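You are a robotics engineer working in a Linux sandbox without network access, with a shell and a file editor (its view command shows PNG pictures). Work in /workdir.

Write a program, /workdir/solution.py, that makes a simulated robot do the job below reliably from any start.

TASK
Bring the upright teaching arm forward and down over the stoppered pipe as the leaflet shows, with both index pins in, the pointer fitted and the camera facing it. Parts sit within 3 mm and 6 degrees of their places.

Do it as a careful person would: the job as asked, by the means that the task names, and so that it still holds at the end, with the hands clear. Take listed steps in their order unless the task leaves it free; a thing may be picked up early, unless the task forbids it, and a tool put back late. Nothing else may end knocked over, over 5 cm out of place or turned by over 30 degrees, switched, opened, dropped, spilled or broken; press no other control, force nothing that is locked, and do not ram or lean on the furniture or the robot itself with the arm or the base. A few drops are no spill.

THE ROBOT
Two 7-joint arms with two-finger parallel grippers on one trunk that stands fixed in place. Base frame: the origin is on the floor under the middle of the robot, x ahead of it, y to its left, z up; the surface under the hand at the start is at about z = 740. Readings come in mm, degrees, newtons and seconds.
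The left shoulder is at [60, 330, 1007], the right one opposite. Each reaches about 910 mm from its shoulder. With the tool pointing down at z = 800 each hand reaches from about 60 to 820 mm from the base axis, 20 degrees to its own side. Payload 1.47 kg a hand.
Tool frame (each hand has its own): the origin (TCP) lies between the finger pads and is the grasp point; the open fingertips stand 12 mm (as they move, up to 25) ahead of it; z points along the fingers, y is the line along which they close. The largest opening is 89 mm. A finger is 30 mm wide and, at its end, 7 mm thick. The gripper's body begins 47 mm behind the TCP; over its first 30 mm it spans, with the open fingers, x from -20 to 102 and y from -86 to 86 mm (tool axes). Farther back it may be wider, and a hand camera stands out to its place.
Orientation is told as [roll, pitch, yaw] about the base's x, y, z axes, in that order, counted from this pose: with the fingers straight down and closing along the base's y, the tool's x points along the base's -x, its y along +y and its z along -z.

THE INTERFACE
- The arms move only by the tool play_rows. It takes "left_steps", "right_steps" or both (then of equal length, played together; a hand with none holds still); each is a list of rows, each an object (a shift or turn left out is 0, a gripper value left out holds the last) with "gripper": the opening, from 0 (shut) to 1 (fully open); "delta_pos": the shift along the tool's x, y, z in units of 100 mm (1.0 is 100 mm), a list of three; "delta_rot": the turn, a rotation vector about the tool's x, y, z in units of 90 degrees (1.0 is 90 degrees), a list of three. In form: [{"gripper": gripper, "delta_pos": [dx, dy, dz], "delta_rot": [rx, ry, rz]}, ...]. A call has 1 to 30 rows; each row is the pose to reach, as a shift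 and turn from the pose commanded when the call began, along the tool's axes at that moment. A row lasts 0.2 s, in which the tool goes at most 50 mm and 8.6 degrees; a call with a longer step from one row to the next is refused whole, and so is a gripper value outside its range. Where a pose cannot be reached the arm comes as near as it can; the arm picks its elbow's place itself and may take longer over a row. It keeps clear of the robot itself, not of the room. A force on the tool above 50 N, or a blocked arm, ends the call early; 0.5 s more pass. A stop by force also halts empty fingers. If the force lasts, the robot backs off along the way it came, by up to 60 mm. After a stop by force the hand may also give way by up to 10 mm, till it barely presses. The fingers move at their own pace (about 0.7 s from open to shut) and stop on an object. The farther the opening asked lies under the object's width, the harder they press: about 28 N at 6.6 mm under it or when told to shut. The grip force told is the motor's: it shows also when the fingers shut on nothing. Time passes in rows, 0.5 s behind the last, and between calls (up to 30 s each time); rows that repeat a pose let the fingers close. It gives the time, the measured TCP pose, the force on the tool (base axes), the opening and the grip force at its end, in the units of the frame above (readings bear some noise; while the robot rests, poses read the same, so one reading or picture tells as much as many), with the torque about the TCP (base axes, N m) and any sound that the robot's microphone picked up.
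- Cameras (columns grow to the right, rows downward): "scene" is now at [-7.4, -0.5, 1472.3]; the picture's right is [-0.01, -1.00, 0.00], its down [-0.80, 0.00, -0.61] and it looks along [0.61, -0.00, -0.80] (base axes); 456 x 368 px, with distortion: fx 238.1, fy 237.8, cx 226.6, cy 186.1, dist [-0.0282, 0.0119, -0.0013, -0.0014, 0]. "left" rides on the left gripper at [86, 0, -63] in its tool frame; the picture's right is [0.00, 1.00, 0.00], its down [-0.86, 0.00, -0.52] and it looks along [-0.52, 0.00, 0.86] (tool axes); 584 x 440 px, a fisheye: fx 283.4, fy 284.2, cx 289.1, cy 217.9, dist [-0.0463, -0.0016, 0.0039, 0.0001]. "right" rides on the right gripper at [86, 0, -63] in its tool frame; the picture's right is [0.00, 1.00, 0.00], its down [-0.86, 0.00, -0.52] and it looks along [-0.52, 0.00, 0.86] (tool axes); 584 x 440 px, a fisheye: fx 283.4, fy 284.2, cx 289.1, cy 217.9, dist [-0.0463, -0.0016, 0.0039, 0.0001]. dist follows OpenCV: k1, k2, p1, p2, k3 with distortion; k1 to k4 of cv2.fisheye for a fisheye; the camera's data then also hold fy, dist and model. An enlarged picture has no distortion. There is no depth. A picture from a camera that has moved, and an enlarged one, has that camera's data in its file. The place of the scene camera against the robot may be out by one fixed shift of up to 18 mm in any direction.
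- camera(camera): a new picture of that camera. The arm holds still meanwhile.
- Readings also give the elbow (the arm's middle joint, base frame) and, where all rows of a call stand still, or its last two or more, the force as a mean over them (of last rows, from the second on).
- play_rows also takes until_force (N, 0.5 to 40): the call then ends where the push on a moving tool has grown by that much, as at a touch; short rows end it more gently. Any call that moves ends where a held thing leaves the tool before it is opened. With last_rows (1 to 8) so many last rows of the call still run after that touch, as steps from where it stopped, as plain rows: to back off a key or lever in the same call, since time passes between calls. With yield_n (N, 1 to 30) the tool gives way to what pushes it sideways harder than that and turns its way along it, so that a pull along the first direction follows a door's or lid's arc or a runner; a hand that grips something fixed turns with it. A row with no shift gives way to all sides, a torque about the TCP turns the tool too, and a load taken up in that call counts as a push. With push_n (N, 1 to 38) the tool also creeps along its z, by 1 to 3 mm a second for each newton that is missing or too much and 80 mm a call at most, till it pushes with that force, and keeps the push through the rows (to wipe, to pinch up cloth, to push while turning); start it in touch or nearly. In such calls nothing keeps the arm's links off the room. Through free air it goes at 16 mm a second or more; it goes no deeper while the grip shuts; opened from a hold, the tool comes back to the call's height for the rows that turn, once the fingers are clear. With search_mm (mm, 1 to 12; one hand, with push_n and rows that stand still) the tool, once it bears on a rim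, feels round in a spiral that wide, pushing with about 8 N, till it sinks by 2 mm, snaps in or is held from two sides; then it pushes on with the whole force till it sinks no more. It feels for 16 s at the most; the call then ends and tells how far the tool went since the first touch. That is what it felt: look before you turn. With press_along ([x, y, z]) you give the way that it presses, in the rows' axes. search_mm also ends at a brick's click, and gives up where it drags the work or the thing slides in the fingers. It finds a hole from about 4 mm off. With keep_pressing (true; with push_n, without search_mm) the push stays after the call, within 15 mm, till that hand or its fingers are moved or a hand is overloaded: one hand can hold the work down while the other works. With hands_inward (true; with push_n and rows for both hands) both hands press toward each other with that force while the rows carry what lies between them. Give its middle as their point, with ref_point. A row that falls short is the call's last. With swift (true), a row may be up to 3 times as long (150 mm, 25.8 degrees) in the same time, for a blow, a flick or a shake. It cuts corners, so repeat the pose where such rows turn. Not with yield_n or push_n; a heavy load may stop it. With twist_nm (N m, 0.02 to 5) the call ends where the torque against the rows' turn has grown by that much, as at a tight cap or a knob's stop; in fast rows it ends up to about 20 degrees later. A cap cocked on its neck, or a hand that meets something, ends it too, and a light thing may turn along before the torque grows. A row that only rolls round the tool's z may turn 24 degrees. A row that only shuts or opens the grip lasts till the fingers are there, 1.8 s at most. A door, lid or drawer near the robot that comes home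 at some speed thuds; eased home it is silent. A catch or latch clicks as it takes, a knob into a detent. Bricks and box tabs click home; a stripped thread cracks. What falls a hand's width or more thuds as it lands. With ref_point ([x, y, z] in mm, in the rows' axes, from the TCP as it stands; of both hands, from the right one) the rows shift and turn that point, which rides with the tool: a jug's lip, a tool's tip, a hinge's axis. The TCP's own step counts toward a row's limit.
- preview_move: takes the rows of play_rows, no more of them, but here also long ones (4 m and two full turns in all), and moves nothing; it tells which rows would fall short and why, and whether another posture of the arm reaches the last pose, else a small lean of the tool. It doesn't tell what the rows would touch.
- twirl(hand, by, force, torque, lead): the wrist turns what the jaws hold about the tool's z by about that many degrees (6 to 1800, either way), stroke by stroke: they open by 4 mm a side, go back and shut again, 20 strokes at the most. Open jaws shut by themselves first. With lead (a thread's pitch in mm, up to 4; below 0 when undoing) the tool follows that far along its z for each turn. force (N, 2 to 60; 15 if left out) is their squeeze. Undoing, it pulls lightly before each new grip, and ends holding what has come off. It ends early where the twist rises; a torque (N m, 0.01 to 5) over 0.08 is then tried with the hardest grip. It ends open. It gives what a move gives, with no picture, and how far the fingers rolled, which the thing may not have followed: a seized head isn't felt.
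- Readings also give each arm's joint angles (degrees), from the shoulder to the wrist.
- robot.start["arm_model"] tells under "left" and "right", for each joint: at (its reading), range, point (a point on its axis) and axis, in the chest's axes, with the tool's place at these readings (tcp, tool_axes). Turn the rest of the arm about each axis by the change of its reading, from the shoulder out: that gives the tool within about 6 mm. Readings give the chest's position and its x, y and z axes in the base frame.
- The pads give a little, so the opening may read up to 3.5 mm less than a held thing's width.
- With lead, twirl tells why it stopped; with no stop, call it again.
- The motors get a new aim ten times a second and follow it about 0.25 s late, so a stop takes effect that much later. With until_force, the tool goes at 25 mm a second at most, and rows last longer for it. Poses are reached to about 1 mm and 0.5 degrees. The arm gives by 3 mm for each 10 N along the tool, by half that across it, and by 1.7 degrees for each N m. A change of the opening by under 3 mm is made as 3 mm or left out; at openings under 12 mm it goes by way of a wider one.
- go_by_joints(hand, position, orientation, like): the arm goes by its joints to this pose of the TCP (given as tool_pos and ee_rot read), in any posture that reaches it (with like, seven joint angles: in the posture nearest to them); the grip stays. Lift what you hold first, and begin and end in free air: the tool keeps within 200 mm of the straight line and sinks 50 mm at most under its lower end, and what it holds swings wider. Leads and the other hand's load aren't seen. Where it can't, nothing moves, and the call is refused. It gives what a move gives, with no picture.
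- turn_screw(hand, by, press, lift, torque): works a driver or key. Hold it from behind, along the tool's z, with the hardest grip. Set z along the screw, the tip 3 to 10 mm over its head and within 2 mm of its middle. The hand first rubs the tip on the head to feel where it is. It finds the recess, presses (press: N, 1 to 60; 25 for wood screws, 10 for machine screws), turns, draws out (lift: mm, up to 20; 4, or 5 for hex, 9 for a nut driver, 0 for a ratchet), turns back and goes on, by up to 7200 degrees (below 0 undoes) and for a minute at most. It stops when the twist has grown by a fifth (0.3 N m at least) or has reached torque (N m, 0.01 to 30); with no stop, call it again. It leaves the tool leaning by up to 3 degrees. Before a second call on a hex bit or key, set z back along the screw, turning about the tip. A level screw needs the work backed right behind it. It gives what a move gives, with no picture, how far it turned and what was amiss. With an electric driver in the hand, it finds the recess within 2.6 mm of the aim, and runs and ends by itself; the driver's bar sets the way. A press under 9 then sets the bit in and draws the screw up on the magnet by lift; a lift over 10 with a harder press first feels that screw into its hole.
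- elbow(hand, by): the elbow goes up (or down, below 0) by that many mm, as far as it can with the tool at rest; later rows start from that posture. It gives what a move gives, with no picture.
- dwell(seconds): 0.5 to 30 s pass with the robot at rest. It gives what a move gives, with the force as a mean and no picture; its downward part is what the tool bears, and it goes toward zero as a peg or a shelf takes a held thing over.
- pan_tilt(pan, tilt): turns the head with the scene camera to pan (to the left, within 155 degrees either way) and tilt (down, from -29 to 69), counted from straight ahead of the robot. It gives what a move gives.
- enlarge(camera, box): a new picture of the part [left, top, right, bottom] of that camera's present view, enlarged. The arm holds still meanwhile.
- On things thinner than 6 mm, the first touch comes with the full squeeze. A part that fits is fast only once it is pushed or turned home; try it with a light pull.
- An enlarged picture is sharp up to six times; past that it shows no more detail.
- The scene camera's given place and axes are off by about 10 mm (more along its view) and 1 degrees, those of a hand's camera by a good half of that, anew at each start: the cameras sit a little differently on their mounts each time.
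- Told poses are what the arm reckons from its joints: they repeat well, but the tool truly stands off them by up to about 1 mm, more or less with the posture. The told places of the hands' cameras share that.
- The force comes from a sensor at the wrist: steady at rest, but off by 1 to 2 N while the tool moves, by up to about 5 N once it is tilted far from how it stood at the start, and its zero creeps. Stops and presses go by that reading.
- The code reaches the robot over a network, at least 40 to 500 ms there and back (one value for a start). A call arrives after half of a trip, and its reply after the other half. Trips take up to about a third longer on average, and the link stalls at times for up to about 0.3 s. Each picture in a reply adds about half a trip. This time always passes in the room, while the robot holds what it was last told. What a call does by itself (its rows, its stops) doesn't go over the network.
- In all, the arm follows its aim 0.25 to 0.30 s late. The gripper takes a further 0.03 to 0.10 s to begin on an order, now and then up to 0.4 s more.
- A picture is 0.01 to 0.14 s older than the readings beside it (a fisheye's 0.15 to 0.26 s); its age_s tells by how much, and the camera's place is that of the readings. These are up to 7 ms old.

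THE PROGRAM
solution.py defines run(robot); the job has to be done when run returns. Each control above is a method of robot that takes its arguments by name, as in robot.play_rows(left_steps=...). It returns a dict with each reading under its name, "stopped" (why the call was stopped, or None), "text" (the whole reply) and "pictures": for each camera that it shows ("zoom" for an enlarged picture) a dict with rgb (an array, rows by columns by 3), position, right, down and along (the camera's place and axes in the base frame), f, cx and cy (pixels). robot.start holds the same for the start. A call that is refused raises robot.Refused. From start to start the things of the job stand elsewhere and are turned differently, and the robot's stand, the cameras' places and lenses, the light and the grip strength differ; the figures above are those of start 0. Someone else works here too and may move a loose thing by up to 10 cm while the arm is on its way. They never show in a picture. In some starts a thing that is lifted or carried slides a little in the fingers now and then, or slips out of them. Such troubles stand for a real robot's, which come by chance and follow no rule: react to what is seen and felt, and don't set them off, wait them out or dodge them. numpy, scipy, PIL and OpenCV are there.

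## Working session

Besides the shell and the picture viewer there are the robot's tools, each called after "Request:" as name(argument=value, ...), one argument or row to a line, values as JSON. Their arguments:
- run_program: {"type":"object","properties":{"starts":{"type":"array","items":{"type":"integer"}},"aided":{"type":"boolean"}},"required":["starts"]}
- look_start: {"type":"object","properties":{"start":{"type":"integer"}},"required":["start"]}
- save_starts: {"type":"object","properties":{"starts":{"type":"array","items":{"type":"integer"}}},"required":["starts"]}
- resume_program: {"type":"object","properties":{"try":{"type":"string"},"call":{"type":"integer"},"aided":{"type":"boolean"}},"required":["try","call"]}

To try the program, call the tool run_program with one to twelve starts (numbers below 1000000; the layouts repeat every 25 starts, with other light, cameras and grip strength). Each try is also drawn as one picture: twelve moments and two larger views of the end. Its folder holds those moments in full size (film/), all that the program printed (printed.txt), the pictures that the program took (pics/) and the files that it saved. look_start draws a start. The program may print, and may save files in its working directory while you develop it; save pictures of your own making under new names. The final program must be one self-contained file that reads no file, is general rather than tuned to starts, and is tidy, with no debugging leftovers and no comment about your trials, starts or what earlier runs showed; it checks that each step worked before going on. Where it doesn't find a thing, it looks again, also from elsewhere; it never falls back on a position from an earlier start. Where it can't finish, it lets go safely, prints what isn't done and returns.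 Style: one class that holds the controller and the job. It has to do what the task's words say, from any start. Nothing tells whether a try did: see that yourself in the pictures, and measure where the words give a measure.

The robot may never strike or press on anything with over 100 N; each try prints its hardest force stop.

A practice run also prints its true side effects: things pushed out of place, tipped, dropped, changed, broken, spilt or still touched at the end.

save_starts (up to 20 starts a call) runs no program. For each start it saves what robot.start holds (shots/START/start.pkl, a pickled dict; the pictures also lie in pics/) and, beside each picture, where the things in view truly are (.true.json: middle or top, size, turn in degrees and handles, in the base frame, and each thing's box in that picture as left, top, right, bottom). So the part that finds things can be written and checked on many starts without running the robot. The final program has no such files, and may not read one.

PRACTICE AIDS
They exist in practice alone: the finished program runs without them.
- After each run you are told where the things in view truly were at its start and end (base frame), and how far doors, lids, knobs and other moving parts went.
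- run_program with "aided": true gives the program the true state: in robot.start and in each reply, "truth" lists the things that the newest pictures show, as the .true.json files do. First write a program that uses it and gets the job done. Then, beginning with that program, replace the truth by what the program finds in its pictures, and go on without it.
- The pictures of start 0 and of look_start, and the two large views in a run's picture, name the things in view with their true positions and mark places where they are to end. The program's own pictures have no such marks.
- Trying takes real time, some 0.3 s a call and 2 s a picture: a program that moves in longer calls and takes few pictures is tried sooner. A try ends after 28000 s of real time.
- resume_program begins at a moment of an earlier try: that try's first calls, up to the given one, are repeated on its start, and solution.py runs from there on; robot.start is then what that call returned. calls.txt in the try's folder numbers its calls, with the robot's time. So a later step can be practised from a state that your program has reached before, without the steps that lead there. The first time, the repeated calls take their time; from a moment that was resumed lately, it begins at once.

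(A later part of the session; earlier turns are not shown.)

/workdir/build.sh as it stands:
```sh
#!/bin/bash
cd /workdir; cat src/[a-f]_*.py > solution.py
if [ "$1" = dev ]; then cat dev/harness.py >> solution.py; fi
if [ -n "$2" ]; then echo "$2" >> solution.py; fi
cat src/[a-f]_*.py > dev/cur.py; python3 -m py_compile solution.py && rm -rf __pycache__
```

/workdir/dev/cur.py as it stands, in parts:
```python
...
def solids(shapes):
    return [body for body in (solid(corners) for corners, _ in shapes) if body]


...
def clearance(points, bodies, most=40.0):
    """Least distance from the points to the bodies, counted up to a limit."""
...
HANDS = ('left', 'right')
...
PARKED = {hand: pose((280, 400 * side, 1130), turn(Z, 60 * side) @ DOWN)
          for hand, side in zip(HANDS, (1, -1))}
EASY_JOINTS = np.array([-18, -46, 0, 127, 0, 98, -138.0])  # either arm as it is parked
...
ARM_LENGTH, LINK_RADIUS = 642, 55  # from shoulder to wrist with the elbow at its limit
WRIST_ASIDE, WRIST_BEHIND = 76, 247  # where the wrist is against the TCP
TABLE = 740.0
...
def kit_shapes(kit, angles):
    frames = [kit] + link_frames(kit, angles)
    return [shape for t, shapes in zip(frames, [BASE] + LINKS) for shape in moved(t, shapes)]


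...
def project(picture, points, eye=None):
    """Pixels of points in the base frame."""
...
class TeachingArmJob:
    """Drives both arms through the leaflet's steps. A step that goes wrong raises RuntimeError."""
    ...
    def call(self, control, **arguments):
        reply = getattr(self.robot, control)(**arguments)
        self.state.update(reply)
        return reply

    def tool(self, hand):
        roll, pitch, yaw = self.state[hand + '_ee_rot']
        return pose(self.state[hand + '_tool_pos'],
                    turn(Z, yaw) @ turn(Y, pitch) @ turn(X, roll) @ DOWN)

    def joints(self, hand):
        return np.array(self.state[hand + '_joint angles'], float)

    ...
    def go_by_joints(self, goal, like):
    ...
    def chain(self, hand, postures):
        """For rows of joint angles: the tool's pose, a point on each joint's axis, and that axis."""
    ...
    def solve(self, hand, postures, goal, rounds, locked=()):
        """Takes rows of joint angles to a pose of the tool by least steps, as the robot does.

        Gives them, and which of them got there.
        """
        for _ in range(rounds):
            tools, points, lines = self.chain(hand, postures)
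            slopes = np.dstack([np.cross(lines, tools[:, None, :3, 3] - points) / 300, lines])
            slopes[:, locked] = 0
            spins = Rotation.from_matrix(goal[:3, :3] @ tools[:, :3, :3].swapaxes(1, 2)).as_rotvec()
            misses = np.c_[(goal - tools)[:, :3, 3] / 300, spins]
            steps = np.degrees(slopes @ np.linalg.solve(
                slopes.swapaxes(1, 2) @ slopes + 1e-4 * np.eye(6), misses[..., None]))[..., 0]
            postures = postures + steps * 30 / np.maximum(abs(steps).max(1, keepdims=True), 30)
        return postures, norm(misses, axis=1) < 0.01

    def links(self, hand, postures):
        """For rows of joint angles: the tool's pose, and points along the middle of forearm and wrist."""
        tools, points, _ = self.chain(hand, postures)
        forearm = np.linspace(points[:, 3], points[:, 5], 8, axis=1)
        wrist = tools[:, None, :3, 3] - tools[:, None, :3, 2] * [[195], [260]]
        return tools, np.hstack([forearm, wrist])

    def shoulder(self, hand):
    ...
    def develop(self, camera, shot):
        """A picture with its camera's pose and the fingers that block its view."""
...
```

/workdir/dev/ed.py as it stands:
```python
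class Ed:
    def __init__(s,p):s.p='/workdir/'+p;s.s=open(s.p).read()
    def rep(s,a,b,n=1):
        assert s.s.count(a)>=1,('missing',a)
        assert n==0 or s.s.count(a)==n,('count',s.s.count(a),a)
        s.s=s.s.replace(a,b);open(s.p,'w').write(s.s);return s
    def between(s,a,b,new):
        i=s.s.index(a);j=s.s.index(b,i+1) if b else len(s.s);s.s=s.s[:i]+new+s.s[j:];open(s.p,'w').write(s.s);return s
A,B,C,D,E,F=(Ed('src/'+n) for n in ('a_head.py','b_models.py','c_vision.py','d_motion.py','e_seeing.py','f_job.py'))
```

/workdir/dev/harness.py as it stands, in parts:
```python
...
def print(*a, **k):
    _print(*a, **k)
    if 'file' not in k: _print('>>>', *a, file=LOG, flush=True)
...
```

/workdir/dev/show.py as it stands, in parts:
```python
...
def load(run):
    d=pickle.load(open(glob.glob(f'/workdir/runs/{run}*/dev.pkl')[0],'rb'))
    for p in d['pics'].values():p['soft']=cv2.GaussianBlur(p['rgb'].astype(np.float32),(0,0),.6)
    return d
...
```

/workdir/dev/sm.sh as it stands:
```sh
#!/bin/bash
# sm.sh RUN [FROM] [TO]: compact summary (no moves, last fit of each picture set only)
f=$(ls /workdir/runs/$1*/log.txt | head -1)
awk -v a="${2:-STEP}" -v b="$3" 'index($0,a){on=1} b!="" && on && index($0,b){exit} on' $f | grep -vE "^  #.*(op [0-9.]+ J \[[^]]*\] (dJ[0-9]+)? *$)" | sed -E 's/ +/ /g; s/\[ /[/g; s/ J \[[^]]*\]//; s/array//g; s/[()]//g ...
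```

```bash
cd /workdir && sed -n 45,135p runs/051_start16/calls.txt | awk '{printf "%s:%s:%s  ", $1,$2,substr($4,1,4)}'; echo; dev/sm.sh 052_start16 "STEP install pipe" | head; grep -E "^  #" runs/052_start16/log.txt | sed -n 30,85p | cut -c1-140
```

```text
45:68.0:enla  46:71.4:go_b  47:72.6:dwel  48:72.9:came  49:76.2:go_b  50:77.5:dwel  51:77.7:enla  52:80.2:go_b  53:81.5:go_b  54:83.2:go_b  55:84.8:go_b  56:86.0:dwel  57:86.2:came  58:95.5:go_b  59:97.0:go_b  60:98.8:go_b  61:102.3:go_b  62:105.8:go_b  63:107.2:go_b  64:108.6:play  65:108.9:enla  66:110.9:play  67:114.3:play  68:115.4:play  69:116.6:play  70:118.9:play  71:120.8:go_b  72:122.1:dwel  73:122.3:enla  74:124.0:play  75:124.2:enla  76:125.7:play  77:127.7:play  78:129.8:play  79:135.5:play  80:136.8:play  81:138.3:play  82:139.9:play  83:140.2:enla  84:143.4:go_b  85:144.6:play  86:144.8:enla  87:146.6:play  88:150.0:play  89:151.2:play  90:152.4:play  91:154.8:play  92:156.5:go_b  93:158.0:go_b  94:159.3:dwel  95:159.5:enla  96:161.3:play  97:161.6:enla  98:163.1:play  99:165.1:play  100:167.6:play  101:168.8:play  102:170.4:play  103:172.0:play  104:172.3:enla  105:174.6:go_b  106:176.3:go_b  107:178.1:go_b  108:179.3:dwel  109:181.6:go_b  110:183.6:go_b  111:184.9:go_b  112:186.3:play  113:189.7:play  114:190.8:play  115:192.6:play  116:197.2:play  117:198.7:play  118:199.8:play  119:202.2:play  120:205.2:go_b  121:206.6:play  122:206.8:came  123:207.2:enla  124:207.6:enla  125:207.9:enla  126:211.1:go_b  127:212.5:play  128:215.9:play  129:217.2:play  130:218.4:play  131:223.4:play  132:226.4:play  133:227.6:play  134:228.8:play  135:231.2:play  
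STEP install pipe call 62
 pick pipe 'left' [0 1 0] -15 0 0 0 0 np.float6454 2.1s
 fit5 examine [77] ['pipe' [-1.2 -2.1 0  -0.2 0  0 ]] share [76.4 0 0 0 0 ]
 examine pipe share 0.77 pics [77] [713.4 -27.1 756.9] tilt 0 [0 0] TRUE [[714 -27 758] 57 0]
 fit7 sight [91] ['pipe' [0  0.2 0.2 -0.3 -0.7 0.1]] kit [0.4 0.2 0.2] [0 0 0] share [82.2 96.2 0 0 0 ]
 fit9 sight [94] ['pipe' [-0.1 0  0.1 -0.1 0.1 0.1]] kit [0.3 0.2 0.2] [0 0 0] share [81.8 96.3 0 0 0 ]
 fit10 inspect [107] ['pipe' [-0.1 0.3 0.5 -0.2 -0.3 0 ]] kit [0.3 0.1 0.4] [0 0 0] share [92 97.2 0 0 0 ]
 inspect pipe [-0.4 0.3 0 ] [-0.3 0.2] TRUE [[623 -54 770] 57 0] [0 0 0]
STEP install stopper call 107
 pick stopper 'left' [0 1 0] 0 0 0 0 0 np.float6454 1.3s
  #69 t110 go l 0  [ 570.6 -170.   887.8] [ -5.   5. 125.] F [ 0.1 -0.1  0.1] op 88.7 J [50, 52, -9, 54, 3, 68, -11] dJ1  
  #71 t114 go l 0  [696.1 -24.4 889.4] [  0. -15.  -0.] F [0.  0.3 0.4] op 88.7 J [35, 48, -6, 64, -4, 56, -147] dJ4  
  #73 t115 go l 0  [695.7 -24.7 840.3] [  0. -15.  -0.] F [ 0.1 -0.4  0.3] op 88.7 J [35, 51, -6, 67, -4, 50, -146] dJ4  
  #75 t117 pl l 1  [696.  -24.9 841.2] [  0. -15.  -0.] F [ 0.1 -0.1  0.2] op 54.0 J [35, 51, -6, 67, -4, 50, -146]   
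  #78 t120 pl l 3  [700.1 -26.9 821.2] [  0. -15.  -0.] F [-0.4  0.   0.1] op 54.0 J [34, 53, -6, 65, -4, 49, -146]   
  #80 t123 pl l 13 {'until_force': 6} [711.8 -26.9 777.9] [  0. -15.  -0.] F [0.  0.  0.4] op 54.0 J [34, 60, -7, 61, -2, 47, -147]   
  #82 t125 pl l 1  [711.7 -27.  778. ] [  0. -15.  -0.] F [0.  0.  0.1] op 36.7 J [34, 60, -7, 61, -2, 47, -147]   
  #84 t126 pl l 1  [711.7 -27.  778. ] [  0. -15.  -0.] F [0.2 0.4 0.4] op 32.0 J [34, 60, -7, 61, -2, 47, -147]   
  #86 t129 pl l 8  [711.6 -27.6 832.8] [  0. -15.  -0.] F [0. 0. 0.] op 32.0 J [34, 56, -6, 60, -3, 52, -147]   
  #88 t131 go l 0  [621.  -54.3 820.5] [  1. -15.  -0.] F [ 0.3 -0.1  0.1] op 32.0 J [42, 42, -7, 85, -7, 42, -138] dJ3  
  #92 t135 pl l 3  [621.6 -54.7 810.7] [  0. -14.   0.] F [-0.1 -0.1  0.2] op 32.0 J [41, 43, -6, 85, -6, 41, -138]   
  #95 t137 pl l 2  [621.6 -54.8 807.5] [ -0. -14.  -0.] F [-0.3 -0.3  0.2] op 32.0 J [41, 44, -6, 85, -6, 40, -138]   
  #97 t139 pl l 6  [622.  -55.  801.8] [ -0. -14.  -0.] F [-0.1  0.2  0.1] op 32.0 J [41, 44, -6, 85, -6, 40, -138]   
  #99 t142 pl l 9 {'until_force': 4} [621.3 -54.8 790.3] [ -0. -14.  -0.] F [-0.1 -0.1  0.6] op 32.0 J [41, 45, -6, 85, -7, 38, -138]   
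  #101 t144 pl l 1  [621.2 -54.8 790.3] [ -0. -14.  -0.] F [ 0.1 -0.1  0.6] op 40.9 J [41, 45, -6, 85, -7, 38, -138]   
  #103 t146 pl l 4  [621.3 -54.7 810.4] [ -0. -14.  -0.] F [-0.1  0.1  0.4] op 40.9 J [41, 43, -6, 85, -7, 41, -138]   
  #105 t148 pl l 4  [620.9 -54.5 840.2] [ -0. -14.   0.] F [0.1 0.  0.4] op 40.9 J [41, 40, -6, 84, -7, 44, -138]   
  #108 t152 go l 0  [465.8   6.3 837.5] [0. 0. 0.] F [-0.2  0.1  0.4] op 40.9 J [45, 19, -6, 116, 3, 46, -143] dJ4  
  #110 t153 pl l 1  [465.9   6.2 837.9] [0. 0. 0.] F [ 0.1 -0.3  0. ] op 54.0 J [45, 19, -6, 115, 3, 46, -143]   
  #113 t156 pl l 3  [463.2   6.5 817.8] [ 0.  0. -0.] F [0.1 0.1 0.5] op 54.0 J [44, 21, -6, 117, 3, 43, -143]   
  #115 t159 pl l 13 {'until_force': 6} [463.6   6.8 772.3] [ 0.  0. -0.] F [-0.1  0.   0.3] op 54.0 J [43, 26, -5, 118, 4, 37, -144]   
  #117 t161 pl l 1  [463.6   6.8 772.5] [ 0.  0. -0.] F [ 0.  -0.1  0.4] op 36.7 J [43, 26, -5, 118, 4, 37, -144]   
  #119 t162 pl l 1  [463.6   6.8 772.5] [0. 0. 0.] F [0.2 0.  0.4] op 32.0 J [43, 26, -5, 118, 4, 37, -144]   
  #121 t165 pl l 8  [463.6   6.9 827.7] [0. 0. 0.] F [0. 0. 0.] op 32.0 J [43, 20, -5, 116, 2, 44, -143]   
  #123 t167 go l 0  [548.9 -40.9 838.9] [ 1. -0. -2.] F [0.1 0.  0.4] op 32.0 J [37, 35, 0, 89, -1, 56, -144] dJ0  
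  #125 t169 go l 0  [622.8 -54.8 842.3] [-0. -0. -0.] F [-0.5  0.2  0. ] op 32.0 J [31, 51, 6, 62, -5, 67, -143] dJ1  
  #129 t173 pl l 3  [623.1 -53.7 833.6] [-0.  4. -0.] F [ 0.  -0.1  0.4] op 32.0 J [30, 56, 7, 54, -4, 74, -145]   
  #132 t175 pl l 2  [623.2 -53.7 830.4] [-0.  4. -0.] F [0. 0. 0.] op 32.0 J [30, 56, 7, 54, -4, 74, -145]   
  #134 t177 pl l 6  [623.3 -53.8 824.7] [-0.  4. -0.] F [0.  0.  0.2] op 32.0 J [30, 57, 7, 54, -4, 73, -145]   
  #136 t180 pl l 8 {'until_force': 4} [623.6 -54.1 819. ] [-0.  5. -0.] F [ 0.3 -0.3  1.1] op 32.0 J [30, 58, 8, 53, -4, 73, -145]  stopped 
  #138 t184 pl l 4 {'push_n': 6} [625.5 -54.1 812.9] [-0.  4. -0.] F [0.  0.2 1.3] op 32.0 J [30, 58, 8, 54, -4, 72, -145]  stopped in row 4
  #140 t185 pl l 1  [625.4 -54.1 812.8] [-0.  4. -0.] F [ 0.3 -0.2  0.2] op 40.9 J [30, 58, 8, 54, -4, 72, -145]   
  #142 t187 pl l 4  [625.5 -54.2 832.8] [-0.  4. -0.] F [ 0.1  0.3 -0.1] op 40.9 J [30, 57, 8, 53, -4, 74, -145]   
  #144 t189 pl l 4  [625.1 -54.5 862.3] [-0.  4. -0.] F [0.  0.  0.3] op 40.9 J [30, 56, 8, 50, -4, 78, -145]   
  #147 t192 go l 0  [526.4  13.6 888.9] [-0.  4. -0.] F [0.4 0.1 0. ] op 40.9 J [24, 25, 11, 97, -2, 62, -145] dJ1  
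  #149 t194 go l 0  [ 469.5  254.1 1068. ] [ 4. -2. 30.] F [ 0.1 -0.1  0.1] op 40.9 J [12, -11, 1, 112, -4, 80, -136] dJ1  
  #151 t197 go l 0  [ 279.9  400.1 1129.4] [ 0.  0. 60.] F [ 0.5 -0.1 -0.1] op 40.9 J [2, -47, -10, 127, -8, 99, -126] dJ0  
```

```bash
cd /workdir && cat > solution.py <<'X'
def run(robot):
    s = robot.start
    print({k: s[k] for k in s if k.startswith('left') and 'torque' not in k})
X
```

```text
(no output)
```

Request:
resume_program(
  try="051_start16",
  call=64,
  aided=true,
)

```text
start 16: the program ran to its end; ended at 109 s after 0 calls; force stops 0; side effects: none; picture: runs/053_start16/film.png
truly, at the start (base frame, mm): index pin middle [573.0, 197.0, 748.0], turned -85.0 degrees; index pin middle [470.0, -88.0, 748.0], turned -70.0 degrees; practice pipe middle [714.0, -27.0, 758.0], turned 57.0 degrees; pipe stopper middle [464.0, 6.0, 748.0], turned -46.0 degrees; mast camera middle [537.0, -216.0, 752.0], turned 86.0 degrees; teach pointer middle [654.0, -194.0, 797.0], turned -86.0 degrees; teaching wrist middle [627.0, 110.0, 1039.0], turned to -0.0 degrees (shut -10.0, open 95.0); teaching forearm middle [657.0, 110.0, 973.0], turned to -0.0 degrees (shut -10.0, open 95.0); teaching upper arm middle [628.0, 110.0, 896.0], turned to -0.0 degrees (shut -10.0, open 55.0); tool holder middle [688.0, -192.0, 754.0], turned -86.0 degrees
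truly, at the end (base frame, mm): index pin middle [573.0, 197.0, 748.0], turned -85.0 degrees; index pin middle [470.0, -88.0, 748.0], turned -70.0 degrees; practice pipe middle [714.0, -27.0, 758.0], turned 57.0 degrees; pipe stopper middle [464.0, 6.0, 748.0], turned -46.0 degrees; mast camera middle [537.0, -216.0, 752.0], turned 86.0 degrees; teach pointer middle [654.0, -194.0, 797.0], turned -86.0 degrees; teaching upper arm middle [628.0, 110.0, 896.0], turned to -0.0 degrees (shut -10.0, open 55.0); arm leaflet middle [866.0, -104.0, 873.0], turned -91.0 degrees; tool holder middle [688.0, -192.0, 754.0], turned -86.0 degrees; teaching forearm middle [657.0, 110.0, 973.0], turned to -0.0 degrees (shut -10.0, open 95.0); teaching wrist middle [627.0, 110.0, 1039.0], turned to -1.3 degrees (shut -10.0, open 95.0)
truly, parts that move: teaching wrist turns from -10 (shut) to 95 (open) degrees: -0 at the start, -1.3 to -0 on the way, -1.3 at the end; teaching forearm turns from -10 (shut) to 95 (open) degrees: -0 at the start, -0 to -0 on the way, -0 at the end; teaching upper arm turns from -10 (shut) to 55 (open) degrees: -0 at the start, -0 to -0 on the way, -0 at the end
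{'left_tool_pos': [701.7, -25.4, 842.3], 'left_ee_rot': [0.0, -7.0, 0.1], 'left_force': [0.3, 0.1, 0.2], 'left_mean force': [0.03, -0.02, 0.28], 'left_opening': 38.3, 'left_grip_force': 0.0, 'left_joint angles': [32.2, 60.9, -5.1, 45.9, 1.0, 67.2, -150.3], 'left_elbow': [301.0, 184.0, 1103.9], "left joints allow a turn about the tool's z of": [30.0, -340.0]}
```

```bash
cd /workdir && cat > /tmp/chk.py <<'X'
import sys,pickle,numpy as np
sys.path.insert(0,'dev')
from cur import *
np.set_printoptions(precision=1,suppress=True,linewidth=200)
d=pickle.load(open('runs/052_start16/dev.pkl','rb'))
st=d['states'][62]
job=TeachingArmJob.__new__(TeachingArmJob); job.__dict__.update(st)
print(job.kit[:3,3], job.angles)
shapes=kit_shapes(job.kit,job.angles)
q=np.array([32.2, 60.9, -5.1, 45.9, 1.0, 67.2, -150.3])
t,p,l=job.chain('left',q[None])
print(t[0][:3,3]); print(p[0]); print(l[0]*100)
L=job.links('left',q[None])[1][0]
for x in L: print(x, clearance(x,solids(shapes),200), np.linalg.norm(x-(623,110,1062))-12)
print(job.state['arm_model']['left'])
X
python3 /tmp/chk.py
```

```text
[622.9 109.8 738.8] [0. 0. 0.]
[701.5 -25.7 843. ]
[[  60.   330.1 1007.1]
 [  60.   330.1 1007.1]
 [ 276.6  193.6 1149.6]
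 [ 300.6  184.  1103.9]
 [ 605.7   11.8 1079.8]
 [ 605.7   11.8 1079.8]
 [ 683.1  -25.7  991.7]]
[[   0.     0.  -100. ]
 [  53.3   84.6    0. ]
 [ -73.9   46.6  -48.6]
 [  49.5   86.6    7.8]
 [ -84.3   45.6   28.6]
 [  49.1   86.9    6.1]
 [ -12.3   -0.    99.2]]
[ 300.6  184.  1103.9] 200 321.41929004746623
[ 344.2  159.4 1100.4] 200 273.75234981390844
[ 387.8  134.8 1097. ] 200 227.10913420819287
[ 431.3  110.2 1093.5] 177.30645148394967 182.22857896978041
[ 474.9   85.6 1090.1] 137.83465824600182 140.6731603938829
[ 518.5   61.  1086.6] 103.07214905414969 106.00947889851788
[ 562.1   36.4 1083.2] 78.41743354923693 85.85790976896345
[ 605.7   11.8 1079.8] 87.40665068119186 89.28619890196708
[ 677.6  -25.8 1036.5] 121.5328130176681 136.5371055219753
[ 669.6  -25.8 1101. ] 130.01244343956282 136.77271407147637
{'at': [46.38, -21.28, -10.7, 118.44, -4.11, 82.65, -143.07], 'range': [[-175.0, 175.0], [-116.0, 118.0], [-175.0, 175.0], [-3.0, 181.0], [-175.0, 175.0], [-95.0, 178.0], [-175.0, 175.0]], 'point': [[60.0, 330.0, 0.0], [60.0, 330.0, 0.0], [-13.4, 407.0, 273.0], [26.9, 378.9, 291.7], [309.6, 173.1, 323.8], [309.6, 173.1, 323.8], [370.4, 127.9, 226.7]], 'axis': [[0.0, 0.0, -1.0], [0.7239, 0.6899, 0.0], [0.2504, -0.2627, -0.9318], [0.5921, 0.8031, -0.0673], [-0.7928, 0.5954, 0.1301], [0.6009, 0.7993, 0.0037], [-0.0005, -0.0043, 1.0]], 'slides': [False, False, False, False, False, False, False], 'tcp': [370.5, 128.5, 76.9], 'tool_axes': [[-1.0, 0.0002, -0.0005], [0.0002, 1.0, 0.0043], [0.0005, 0.0043, -1.0]]}
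```

View /workdir/runs/053_start16/film.png

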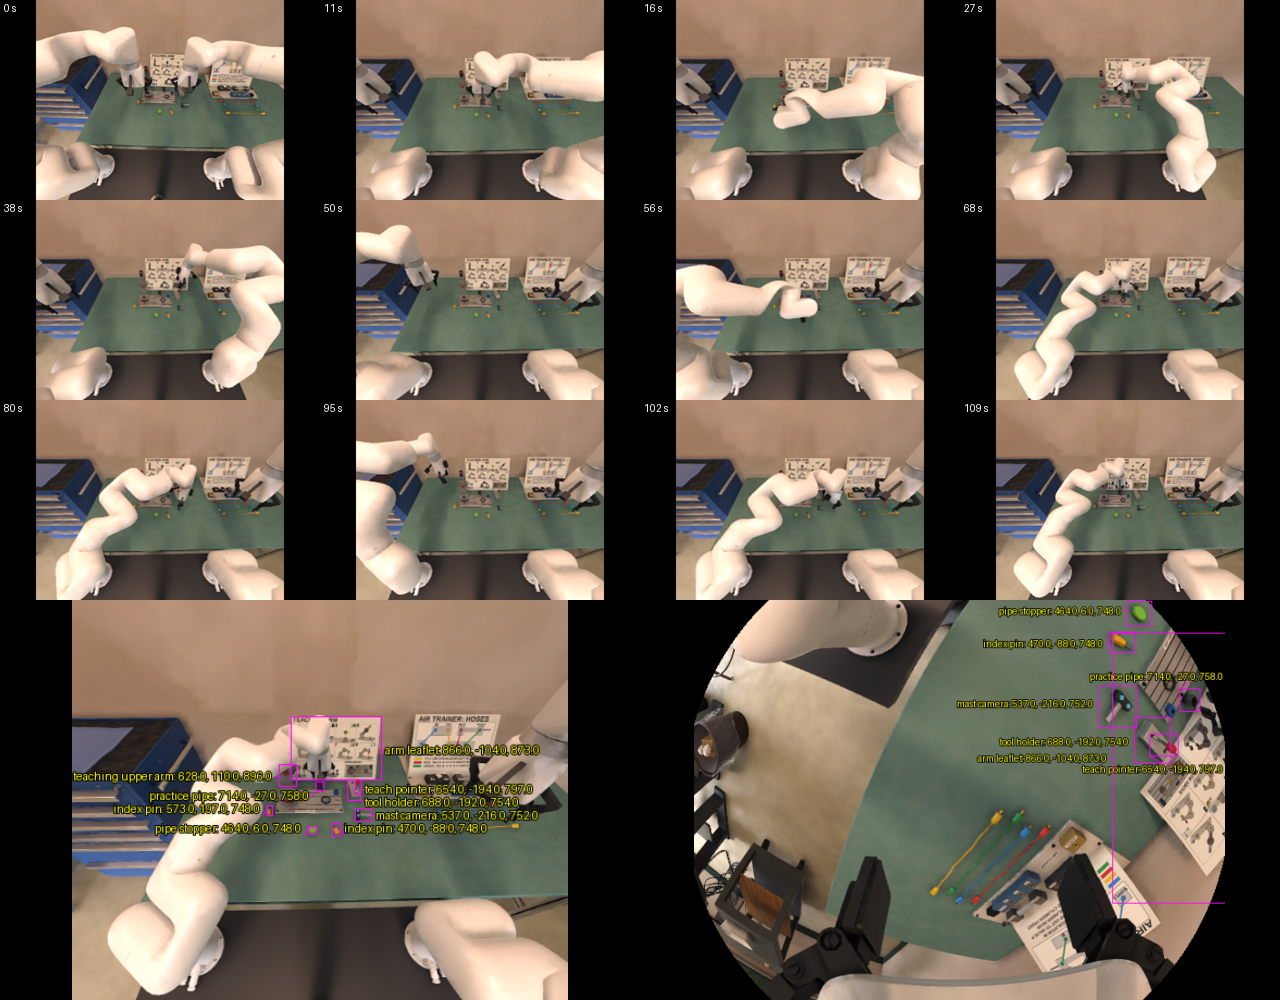

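```bash
cd /workdir && cat src/[a-f]_*.py > solution.py && cat >> solution.py <<'X'

import pickle
def run(robot):
    np.set_printoptions(precision=1, suppress=True, linewidth=200)
    job = TeachingArmJob(robot); out = []
    for hand in HANDS:
        job.hand = hand; job.go_by_joints(PARKED[hand], EASY_JOINTS)
    for hand in HANDS:
        job.hand = hand
        for j5 in (0, 90, -90):
            q = np.array([60, 10, 0, 110, j5, 80, -100.])
            t, p, l = job.chain(hand, q[None])
            job.go_by_joints(t[0], q)
            mid = (p[0, 3] + 2 * p[0, 5]) / 3 - np.array([0, 0, 1472.])
            job.call('pan_tilt', pan=float(np.degrees(np.arctan2(mid[1], mid[0]))), tilt=float(min(68, np.degrees(np.arctan2(-mid[2], np.hypot(*mid[:2]))))))
            pic = job.develop('scene', job.call('enlarge', camera='scene', box=[28, 34, 428, 334])['pictures']['zoom'])
            out.append((hand, pic, job.joints(hand), job.chain(hand, job.joints(hand)[None]), job.links(hand, job.joints(hand)[None])[1][0]))
            print(hand, job.joints(hand), job.tool(hand)[:3, 3])
        job.go_by_joints(PARKED[hand], EASY_JOINTS)
    pickle.dump(out, open('arm.pkl', 'wb'))
X
cat > /tmp/pre.py <<'X'
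import sys,pickle,numpy as np
sys.path.insert(0,'dev')
from cur import *
np.set_printoptions(precision=0,suppress=True,linewidth=200)
d=pickle.load(open('runs/052_start16/dev.pkl','rb'))
job=TeachingArmJob.__new__(TeachingArmJob); job.__dict__.update(d['states'][62])
for h in HANDS:
  for j5 in (0,90,-90):
    t,p,l=job.chain(h,np.array([[60,10,0,110,j5,80,-100.]])); print(h,t[0][:3,3],p[0,3],p[0,5])
X
python3 /tmp/pre.py
```

```text
left [272. -38. 925.] [ 111.  241. 1286.] [ 279.  -49. 1182.]
left [ 131. -252. 1123.] [ 111.  241. 1286.] [ 279.  -49. 1182.]
left [ 529.  -23. 1124.] [ 111.  241. 1286.] [ 279.  -49. 1182.]
right [272.  38. 924.] [ 111. -241. 1287.] [ 279.   49. 1182.]
right [ 131.  253. 1124.] [ 111. -241. 1287.] [ 279.   49. 1182.]
right [ 529.   22. 1124.] [ 111. -241. 1287.] [ 279.   49. 1182.]
```

```bash
cd /workdir && sed -i 's/for j5 in (0, 90, -90):/for j5 in (0, -45, -90):/; s/q = np.array(\[60, 10, 0, 110, j5, 80, -100.\])/q = np.array([60, 10, 0, 110, j5, 80, -100.])/' solution.py && grep -n "for j5" -A1 solution.py
```

```text
1894:        for j5 in (0, -45, -90):
1895-            q = np.array([60, 10, 0, 110, j5, 80, -100.])
```

Request:
run_program(
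  starts=[0],
  aided=true,
)

```text
start 0: the program ran to its end; ended at 31 s after 22 calls; force stops 0; side effects: none; picture: runs/054_start0/film.png
truly, at the start (base frame, mm): index pin middle [465.0, 4.0, 748.0], turned -79.0 degrees; index pin middle [504.0, -114.0, 748.0], turned -91.0 degrees; practice pipe middle [535.0, 235.0, 758.0], turned 150.0 degrees; pipe stopper middle [761.0, 150.0, 748.0], turned -145.0 degrees; mast camera middle [401.0, -145.0, 752.0], turned -157.0 degrees; teach pointer middle [659.0, -262.0, 797.0], turned -83.0 degrees; teaching wrist middle [627.0, 110.0, 1039.0], turned to -0.0 degrees (shut -10.0, open 95.0); teaching forearm middle [657.0, 110.0, 973.0], turned to -0.0 degrees (shut -10.0, open 95.0); teaching upper arm middle [628.0, 110.0, 896.0], turned to -0.0 degrees (shut -10.0, open 55.0)
truly, at the end (base frame, mm): index pin middle [465.0, 4.0, 748.0], turned -79.0 degrees; index pin middle [504.0, -114.0, 748.0], turned -91.0 degrees; practice pipe middle [535.0, 235.0, 758.0], turned 150.0 degrees; pipe stopper middle [761.0, 150.0, 748.0], turned -145.0 degrees; mast camera middle [401.0, -145.0, 752.0], turned -157.0 degrees; teach pointer middle [659.0, -262.0, 797.0], turned -83.0 degrees
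truly, parts that move: teaching wrist turns from -10 (shut) to 95 (open) degrees: -0 at the start, -0 to -0 on the way, -0 at the end; teaching forearm turns from -10 (shut) to 95 (open) degrees: -0 at the start, -0 to -0 on the way, -0 at the end; teaching upper arm turns from -10 (shut) to 55 (open) degrees: -0 at the start, -0 to -0 on the way, -0 at the end
left [ 57.1   9.9   3.  110.1  -0.5  80.  -99.7] [272.9 -37.5 924.6]
left [ 58.9   9.9   1.2 110.1 -45.2  79.9 -99.9] [429.6  13.4 982.6]
left [  60.6   10.    -0.7  110.   -89.7   79.9 -100.3] [ 528.4  -22.4 1123.3]
right [ 57.4   9.9   2.7 110.   -0.3  80.2 -99.8] [272.5  37.4 925.5]
right [ 59.2  10.2   1.  109.8 -45.2  80.4 -99.9] [430.  -13.9 982.9]
right [  60.8   10.1   -0.9  109.9  -89.9   80.1 -100.1] [ 528.9   22.6 1124.1]
```

```bash
cd /workdir && cat > /tmp/arm.py <<'X'
import sys,pickle,numpy as np
sys.path.insert(0,'dev')
from cur import *
np.set_printoptions(precision=2,suppress=True,linewidth=200)
out=pickle.load(open('runs/054_start0/arm.pkl','rb'))
d=pickle.load(open('runs/052_start16/dev.pkl','rb'))
job=TeachingArmJob.__new__(TeachingArmJob); job.__dict__.update(d['states'][62])
ims=[]
S=np.random.default_rng(0).normal(size=(400,3)); S/=norm(S,axis=1)[:,None]
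for h,p,j,(t,pts,l),_ in out:
    im=p['rgb'].copy()
    L=job.links(h,j[None])[1][0]
    for x in L:
        u=project(p,x+S*LINK_RADIUS).astype(np.int32); cv2.polylines(im,[cv2.convexHull(u)],True,(0,255,0),1)
    for k in (3,5):
        u=project(p,[pts[0,k],pts[0,k]+100*l[0,k]]).astype(int); cv2.arrowedLine(im,tuple(u[0].tolist()),tuple(u[1].tolist()),(255,0,0),2)
    ims.append(cv2.resize(im,(600,450)))
cv2.imwrite('m.png',np.vstack([np.hstack(ims[:3]),np.hstack(ims[3:])])[...,::-1])
X
python3 /tmp/arm.py
```

```text
(no output)
```

View /workdir/m.png

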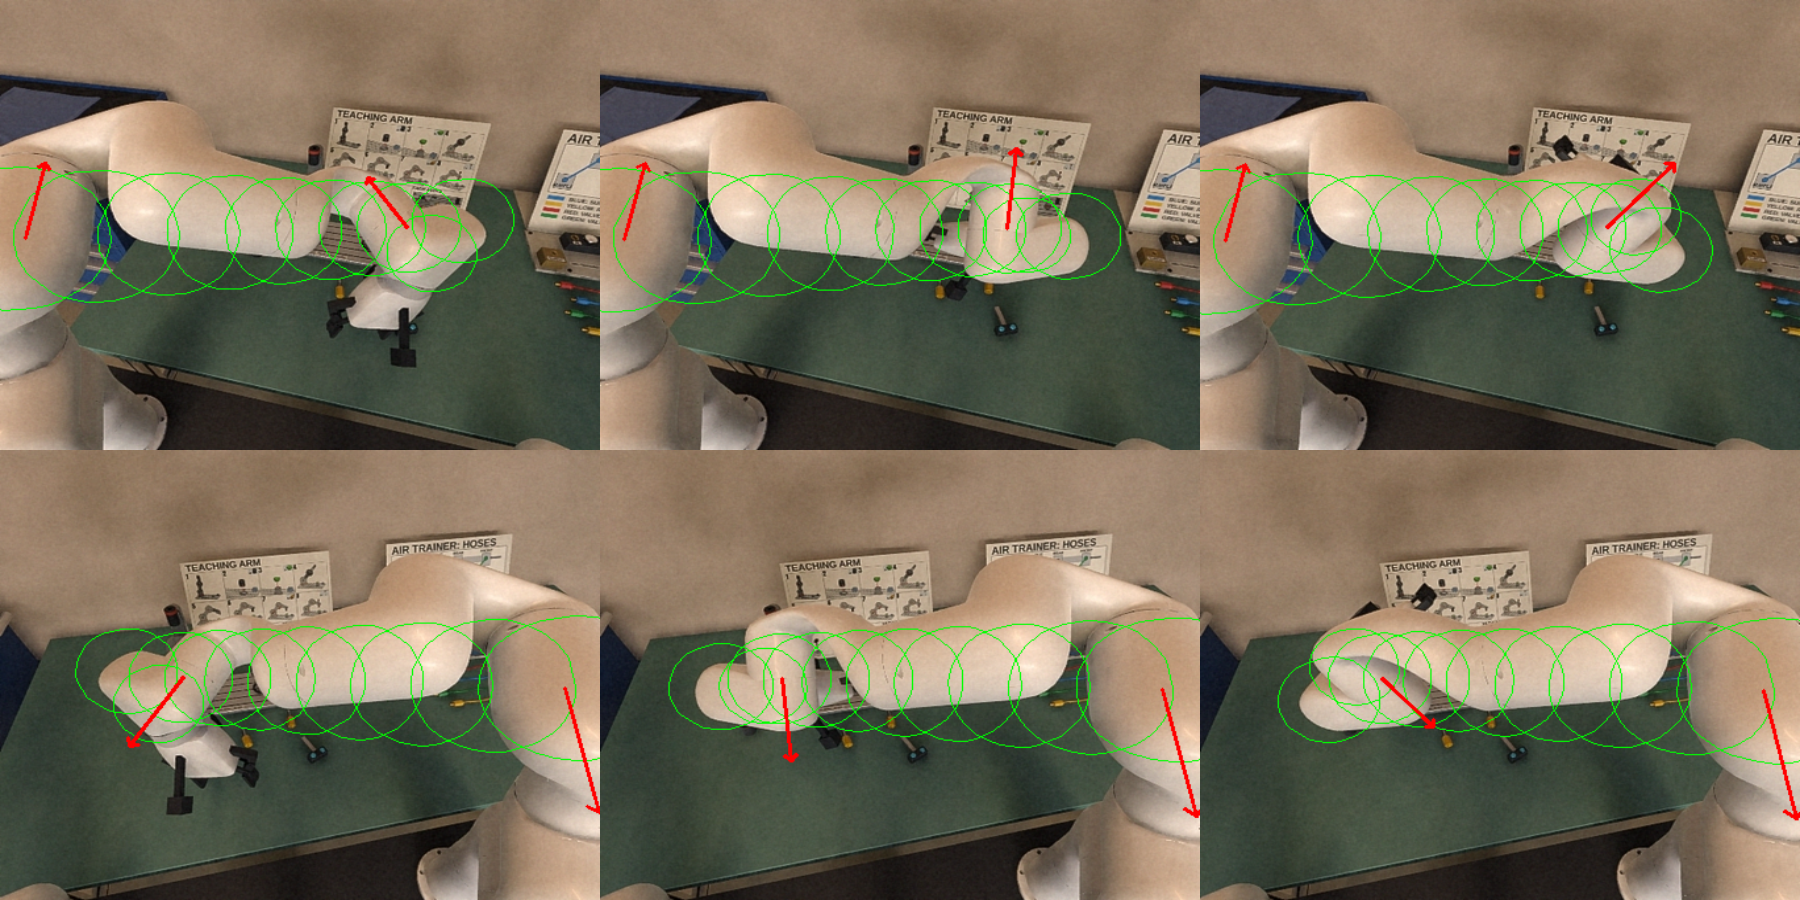

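```bash
cd /workdir && export OMP_NUM_THREADS=1 && python3 - <<'X'
exec(open('dev/ed.py').read())
D.rep('''        tools, points, _ = self.chain(hand, postures)
        forearm = np.linspace(points[:, 3], points[:, 5], 8, axis=1)
        wrist = tools[:, None, :3, 3] - tools[:, None, :3, 2] * [[195], [260]]
        return tools, np.hstack([forearm, wrist])
''','''        tools, points, lines = self.chain(hand, postures)
        forearm = np.linspace(points[:, 3], points[:, 5], 8, axis=1)
        bow = forearm[:, -3:] + lines[:, None, 5] * FOREARM_BOW * (1 if hand == 'left' else -1)
        wrist = tools[:, None, :3, 3] - tools[:, None, :3, 2] * [[195], [260]]
        return tools, np.hstack([forearm, bow, wrist])
''')
B.rep('''WRIST_ASIDE, WRIST_BEHIND =''','''FOREARM_BOW = np.array([[26], [38], [38]])  # how far its last stretch swings out round the wrist
WRIST_ASIDE, WRIST_BEHIND =''')
B.rep("# how far its last stretch swings","# how far the forearm's end swings")
X
./build.sh; python3 /tmp/arm.py; python3 /tmp/chk.py | sed -n 17,30p; timeout 560 python3 dev/sim.py 0 1 2 > /tmp/new2.txt; diff <(cut -d' ' -f1,5- /tmp/new.txt) <(cut -d' ' -f1,5- /tmp/new2.txt) | grep '^[<>]' | sort -k2,2 -s | cut -c1-200; awk '{print $3}' /tmp/new2.txt | sort | uniq -c
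```

```text
[ 300.6  184.  1103.9] 200 321.41929004746623
[ 344.2  159.4 1100.4] 200 273.75234981390844
[ 387.8  134.8 1097. ] 200 227.10913420819287
[ 431.3  110.2 1093.5] 177.30645148394967 182.22857896978041
[ 474.9   85.6 1090.1] 137.83465824600182 140.6731603938829
[ 518.5   61.  1086.6] 103.07214905414969 106.00947889851788
[ 562.1   36.4 1083.2] 78.41743354923693 85.85790976896345
[ 605.7   11.8 1079.8] 87.40665068119186 89.28619890196708
[ 531.3   83.6 1088.2] 82.47238108785655 86.98971741241853
[ 580.7   69.4 1085.5] 46.26174835982516 51.12443157312083
[ 624.3   44.8 1082.1] 52.644062428652056 56.206453516102414
[ 677.6  -25.8 1036.5] 121.5328130176681 136.5371055219753
[ 669.6  -25.8 1101. ] 130.01244343956282 136.77271407147637
{'at': [46.38, -21.28, -10.7, 118.44, -4.11, 82.65, -143.07], 'range': [[-175.0, 175.0], [-116.0, 118.0], [-175.0, 175.0], [-3.0, 181.0], [-175.0, 175.0], [-95.0, 178.0], [-175.0, 175.0]], 'point': [[60.0, 330.0, 0.0], [60.0, 330.0, 0.0], [-13.4, 407.0, 273.0], [26.9, 378.9, 291.7], [309.6, 173.1, 323.8], [309.6, 173.1, 323.8], [370.4, 127.9, 226.7]], 'axis': [[0.0, 0.0, -1.0], [0.7239, 0.6899, 0.0], [0.2504, -0.2627, -0.9318], [0.5921, 0.8031, -0.0673], [-0.7928, 0.5954, 0.1301], [0.6009, 0.7993, 0.0037], [-0.0005, -0.0043, 1.0]], 'slides': [False, False, False, False, False, False, False], 'tcp': [370.5, 128.5, 76.9], 'tool_axes': [[-1.0, 0.0002, -0.0005], [0.0002, 1.0, 0.0043], [0.0005, 0.0043, -1.0]]}
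< 0/0 pipe:l0 ^54 stop:l-7t ^155 shou:l0 ^96 elbo:l0 ^148 short12.5 poin:r0 ^167 came:l-40a ^95 down came:r0 ^75 | OK 
> 0/0 pipe:l0 ^76 stop:l-7t ^155 shou:l0 ^96 elbo:l0 ^148 short12.5 poin:r0 ^167 came:l-40a ^95 down came:r0 ^75 | OK 
< 0/2 pipe:l0 ^41 stop:l0 ^145 shou:l0 ^96 elbo:l0 ^148 short12.5 poin:r0 ^167 came:l-20 ^121 down came:r0 ^75 | OK 
> 0/2 pipe:l0 ^76 stop:l0 ^359 shou:l0 ^96 elbo:l0 ^148 short12.5 poin:r0 ^167 came:l-20 ^121 down came:r0 ^75 | OK 
< 1/1 pipe:l0 ^54 stop:l0 ^116 shou:l0 ^96 elbo:l0 ^148 short12.5 poin:r0 ^167 came:r-20 ^196 down came:r0 ^75 | OK 
> 1/1 pipe:l0 ^54 stop:l0 ^117 shou:l0 ^96 elbo:l0 ^148 short12.5 poin:r0 ^167 came:r-20 ^196 down came:r0 ^75 | OK 
< 10/0 pipe:l0 ^57 stop:l0 ^69 shou:l0 ^96 elbo:l0 ^148 short12.5 poin:r0 ^167 came:r-20 ^121 down came:r0 ^80 | OK 
> 10/0 pipe:l0 ^54 stop:l0 ^69 shou:l0 ^96 elbo:l0 ^148 short12.5 poin:r0 ^167 came:r-20 ^121 down came:r0 ^80 | OK 
< 10/1 pipe:l0 ^63 stop:l0 ^69 shou:l0 ^96 elbo:l0 ^148 short12.5 poin:r0 ^167 came:l40 ^121 down came:r0 ^75 | OK 
> 10/1 pipe:l0 ^54 stop:l0 ^69 shou:l0 ^96 elbo:l0 ^148 short12.5 poin:r0 ^167 came:l40 ^121 down came:r0 ^75 | OK 
< 10/2 pipe:l0 ^57 stop:l0 ^116 shou:l0 ^96 elbo:l0 ^148 short12.5 poin:r0 ^167 came:l-20 ^121 down came:r0 ^75 | OK 
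> 10/2 pipe:l0 ^48 stop:l0 ^116 shou:l0 ^96 elbo:l0 ^148 short12.5 poin:r0 ^167 came:l-20 ^121 down came:r0 ^75 | OK 
< 11/0 pipe:l0 ^41 stop:l0 ^72 shou:l0at ^96 elbo:l0 ^148 short12.5 poin:r0 ^167 came:r0 ^71 | OK 
> 11/0 pipe:l0 ^47 stop:l0 ^72 shou:l0at ^96 elbo:l0 ^148 short12.5 poin:r0 ^167 came:r0 ^71 | OK 
< 11/1 pipe:l0 ^57 stop:l0 ^87 shou:l0t ^96 elbo:l0 ^148 short12.5 poin:r0 ^167 came:r0 ^65 | OK 
> 11/1 pipe:l0 ^41 stop:l0 ^87 shou:l0t ^96 elbo:l0 ^148 short12.5 poin:r0 ^167 came:r0 ^65 | OK 
< 2/0 pipe:l0 ^110 stop:l7 ^116 shou:l0 ^96 elbo:l0 ^147 short12.5 poin:r0 ^167 came:r-20 ^121 down came:r0 ^75 | OK 
> 2/0 pipe:l0 ^67 stop:l7 ^116 shou:l0 ^96 elbo:l0 ^147 short12.5 poin:r0 ^167 came:r-20 ^121 down came:r0 ^75 | OK 
< 2/2 pipe:l0 ^110 stop:l0at ^134 shou:l0 ^96 elbo:l0 ^147 short12.5 poin:r0 ^167 came:r40 ^57 down came:r0 ^75 | OK 
> 2/2 pipe:l0 ^110 stop:l0at ^116 shou:l0 ^96 elbo:l0 ^147 short12.5 poin:r0 ^167 came:r40 ^57 down came:r0 ^75 | OK 
< 3/0 pipe:l0 ^69 stop:l7 ^117 shou:l0 ^96 elbo:l0at ^147 short17 poin:r0 ^167 came:r0 ^81 | OK 
> 3/0 pipe:l0 ^75 stop:l7 ^117 shou:l0 ^96 elbo:l0at ^147 short17 poin:r0 ^167 came:r0 ^81 | OK 
< 3/1 pipe:l0 ^68 stop:l7 ^104 shou:l0 ^96 elbo:l0 ^147 short12.5 poin:r0 ^167 came:r0 ^62 | OK 
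> 3/1 pipe:l0 ^62 stop:l7 ^110 shou:l0 ^96 elbo:l0 ^147 short12.5 poin:r0 ^167 came:r0 ^62 | OK 
< 3/2 pipe:l0 ^68 stop:l7 ^116 shou:l0 ^96 elbo:l0 ^147 short12.5 poin:r0 ^167 came:r0 ^77 | OK 
> 3/2 pipe:l0 ^66 stop:l7 ^116 shou:l0 ^96 elbo:l0 ^147 short12.5 poin:r0 ^167 came:r0 ^77 | OK 
< 5/0 pipe:l0 ^118 stop:l-7 ^69 shou:l0 ^96 elbo:l0 ^147 short12.5 poin:r0 ^167 came:r7 ^75 | OK 
> 5/0 pipe:l0 ^122 stop:l-7 ^116 shou:l0 ^96 elbo:l0 ^147 short12.5 poin:r0 ^167 came:r7 ^75 | OK 
< 5/1 pipe:l0 ^118 stop:l7 ^116 shou:l7 ^96 short11 elbo:l0 ^147 short12.5 poin:r0 ^167 came:r-7 ^67 | OK 
> 5/1 pipe:l0 ^122 stop:l7 ^106 shou:l7 ^96 short11 elbo:l0 ^147 short12.5 poin:r0 ^167 came:r-7 ^67 | OK 
< 5/2 pipe:l0 ^47 stop:l7 ^75 shou:l0 ^96 elbo:l0 ^147 short12.5 poin:r0 ^167 came:r0 ^22 down came:r0 ^76 | OK 
> 5/2 pipe:l0 ^56 stop:l7 ^75 shou:l0 ^96 elbo:l0 ^147 short12.5 poin:r0 ^167 came:r0 ^22 down came:r0 ^76 | OK 
< 6/0 pipe:l0 ^60 stop:l0 ^69 shou:l0 ^96 elbo:l0 ^148 short12.5 poin:r0 ^167 came:r0 ^22 down came:r40 ^121 down came:r0 ^75 | OK 
> 6/0 pipe:l0 ^56 stop:l0 ^69 shou:l0 ^96 elbo:l0 ^148 short12.5 poin:r0 ^167 came:r0 ^22 down came:r40 ^121 down came:r0 ^75 | OK 
< 6/1 pipe:l0 ^58 stop:l0 ^69 shou:l0 ^96 elbo:l0 ^148 short12.5 poin:r0 ^167 came:r40 ^89 down came:r0 ^75 | OK 
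> 6/1 pipe:l0 ^54 stop:l0 ^69 shou:l0 ^96 elbo:l0 ^148 short12.5 poin:r0 ^167 came:r40 ^89 down came:r0 ^75 | OK 
< 7/0 pipe:l0 ^60 stop:l7 ^69 shou:l0 ^96 elbo:l0 ^147 short12.5 poin:r0 ^167 came:r-20at ^121 down came:r0 ^75 | OK 
> 7/0 pipe:l0 ^57 stop:l7 ^69 shou:l0 ^96 elbo:l0 ^147 short12.5 poin:r0 ^167 came:r-20at ^121 down came:r0 ^75 | OK 
< 7/2 pipe:l0 ^58 stop:l7 ^69 shou:l0 ^96 elbo:l0 ^147 short12.5 poin:r0 ^167 came:r40 ^121 down came:r0 ^75 | OK 
> 7/2 pipe:l0 ^55 stop:l7 ^69 shou:l0 ^96 elbo:l0 ^147 short12.5 poin:r0 ^167 came:r40 ^121 down came:r0 ^75 | OK 
< 8/0 pipe:l0 ^41 stop:l0 ^69 shou:l0 ^96 elbo:l0 ^148 short12.5 poin:r0 ^167 came:r-20 ^121 down came:r0 ^75 | OK 
> 8/0 pipe:l0 ^46 stop:l0 ^69 shou:l0 ^96 elbo:l0 ^148 short12.5 poin:r0 ^167 came:r-20 ^121 down came:r0 ^75 | OK 
< 8/1 pipe:l0 ^63 stop:l0 ^116 shou:l0 ^96 elbo:l0 ^148 short12.5 poin:r0 ^167 came:r-20 ^121 down came:r0 ^75 | OK 
> 8/1 pipe:l0 ^58 stop:l0 ^69 shou:l0 ^96 elbo:l0 ^148 short12.5 poin:r0 ^167 came:r-20 ^121 down came:r0 ^75 | OK 
< 8/2 pipe:l0 ^41 stop:l0 ^69 shou:l0 ^96 elbo:l0 ^148 short12.5 poin:r0 ^167 came:r40 ^121 down came:r0 ^75 | OK 
> 8/2 pipe:l0 ^45 stop:l0 ^69 shou:l0 ^96 elbo:l0 ^148 short12.5 poin:r0 ^167 came:r40 ^121 down came:r0 ^75 | OK 
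< 9/0 pipe:l0 ^110 stop:l-7 ^69 shou:l0 ^96 elbo:l0 ^147 short12.5 poin:r0 ^167 came:r0 ^71 down came:r40 ^121 down came:r0 ^75 | OK 
> 9/0 nolook l 275 pipe:l7 ^110 stop:l-7 ^138 shou:l0 ^96 elbo:l0 ^147 short12.5 poin:r0 ^167 came:r0 ^71 down came:r40 ^121 down came:r0 ^75 | OK 
< 9/1 pipe:l0 ^54 stop:l-7 ^267 shou:l0 ^96 elbo:l0 ^147 short12.5 poin:r0 ^167 came:r-20 ^121 down came:r0 ^75 | OK 
> 9/1 nolook l 275 pipe:l0 ^110 stop:l-7 ^269 shou:l0 ^96 elbo:l0 ^147 short12.5 poin:r0 ^167 came:r-20 ^121 down came:r0 ^75 | OK 
< 9/2 pipe:l0 ^54 stop:l7 ^76 shou:l0 ^96 elbo:l0 ^147 short12.5 poin:r0 ^167 came:r-20 ^121 down came:r0 ^75 | OK 
> 9/2 nolook l 275 pipe:l7 ^54 stop:l7 ^69 shou:l0 ^96 elbo:l0 ^147 short12.5 poin:r0 ^167 came:r-20 ^121 down came:r0 ^75 | OK 
      1 cpu18
      8 cpu2
      1 cpu28
      7 cpu3
      1 cpu49
      4 cpu5
      3 cpu6
      1 cpu60
      1 cpu7
      3 cpu8
      6 cpu9
```

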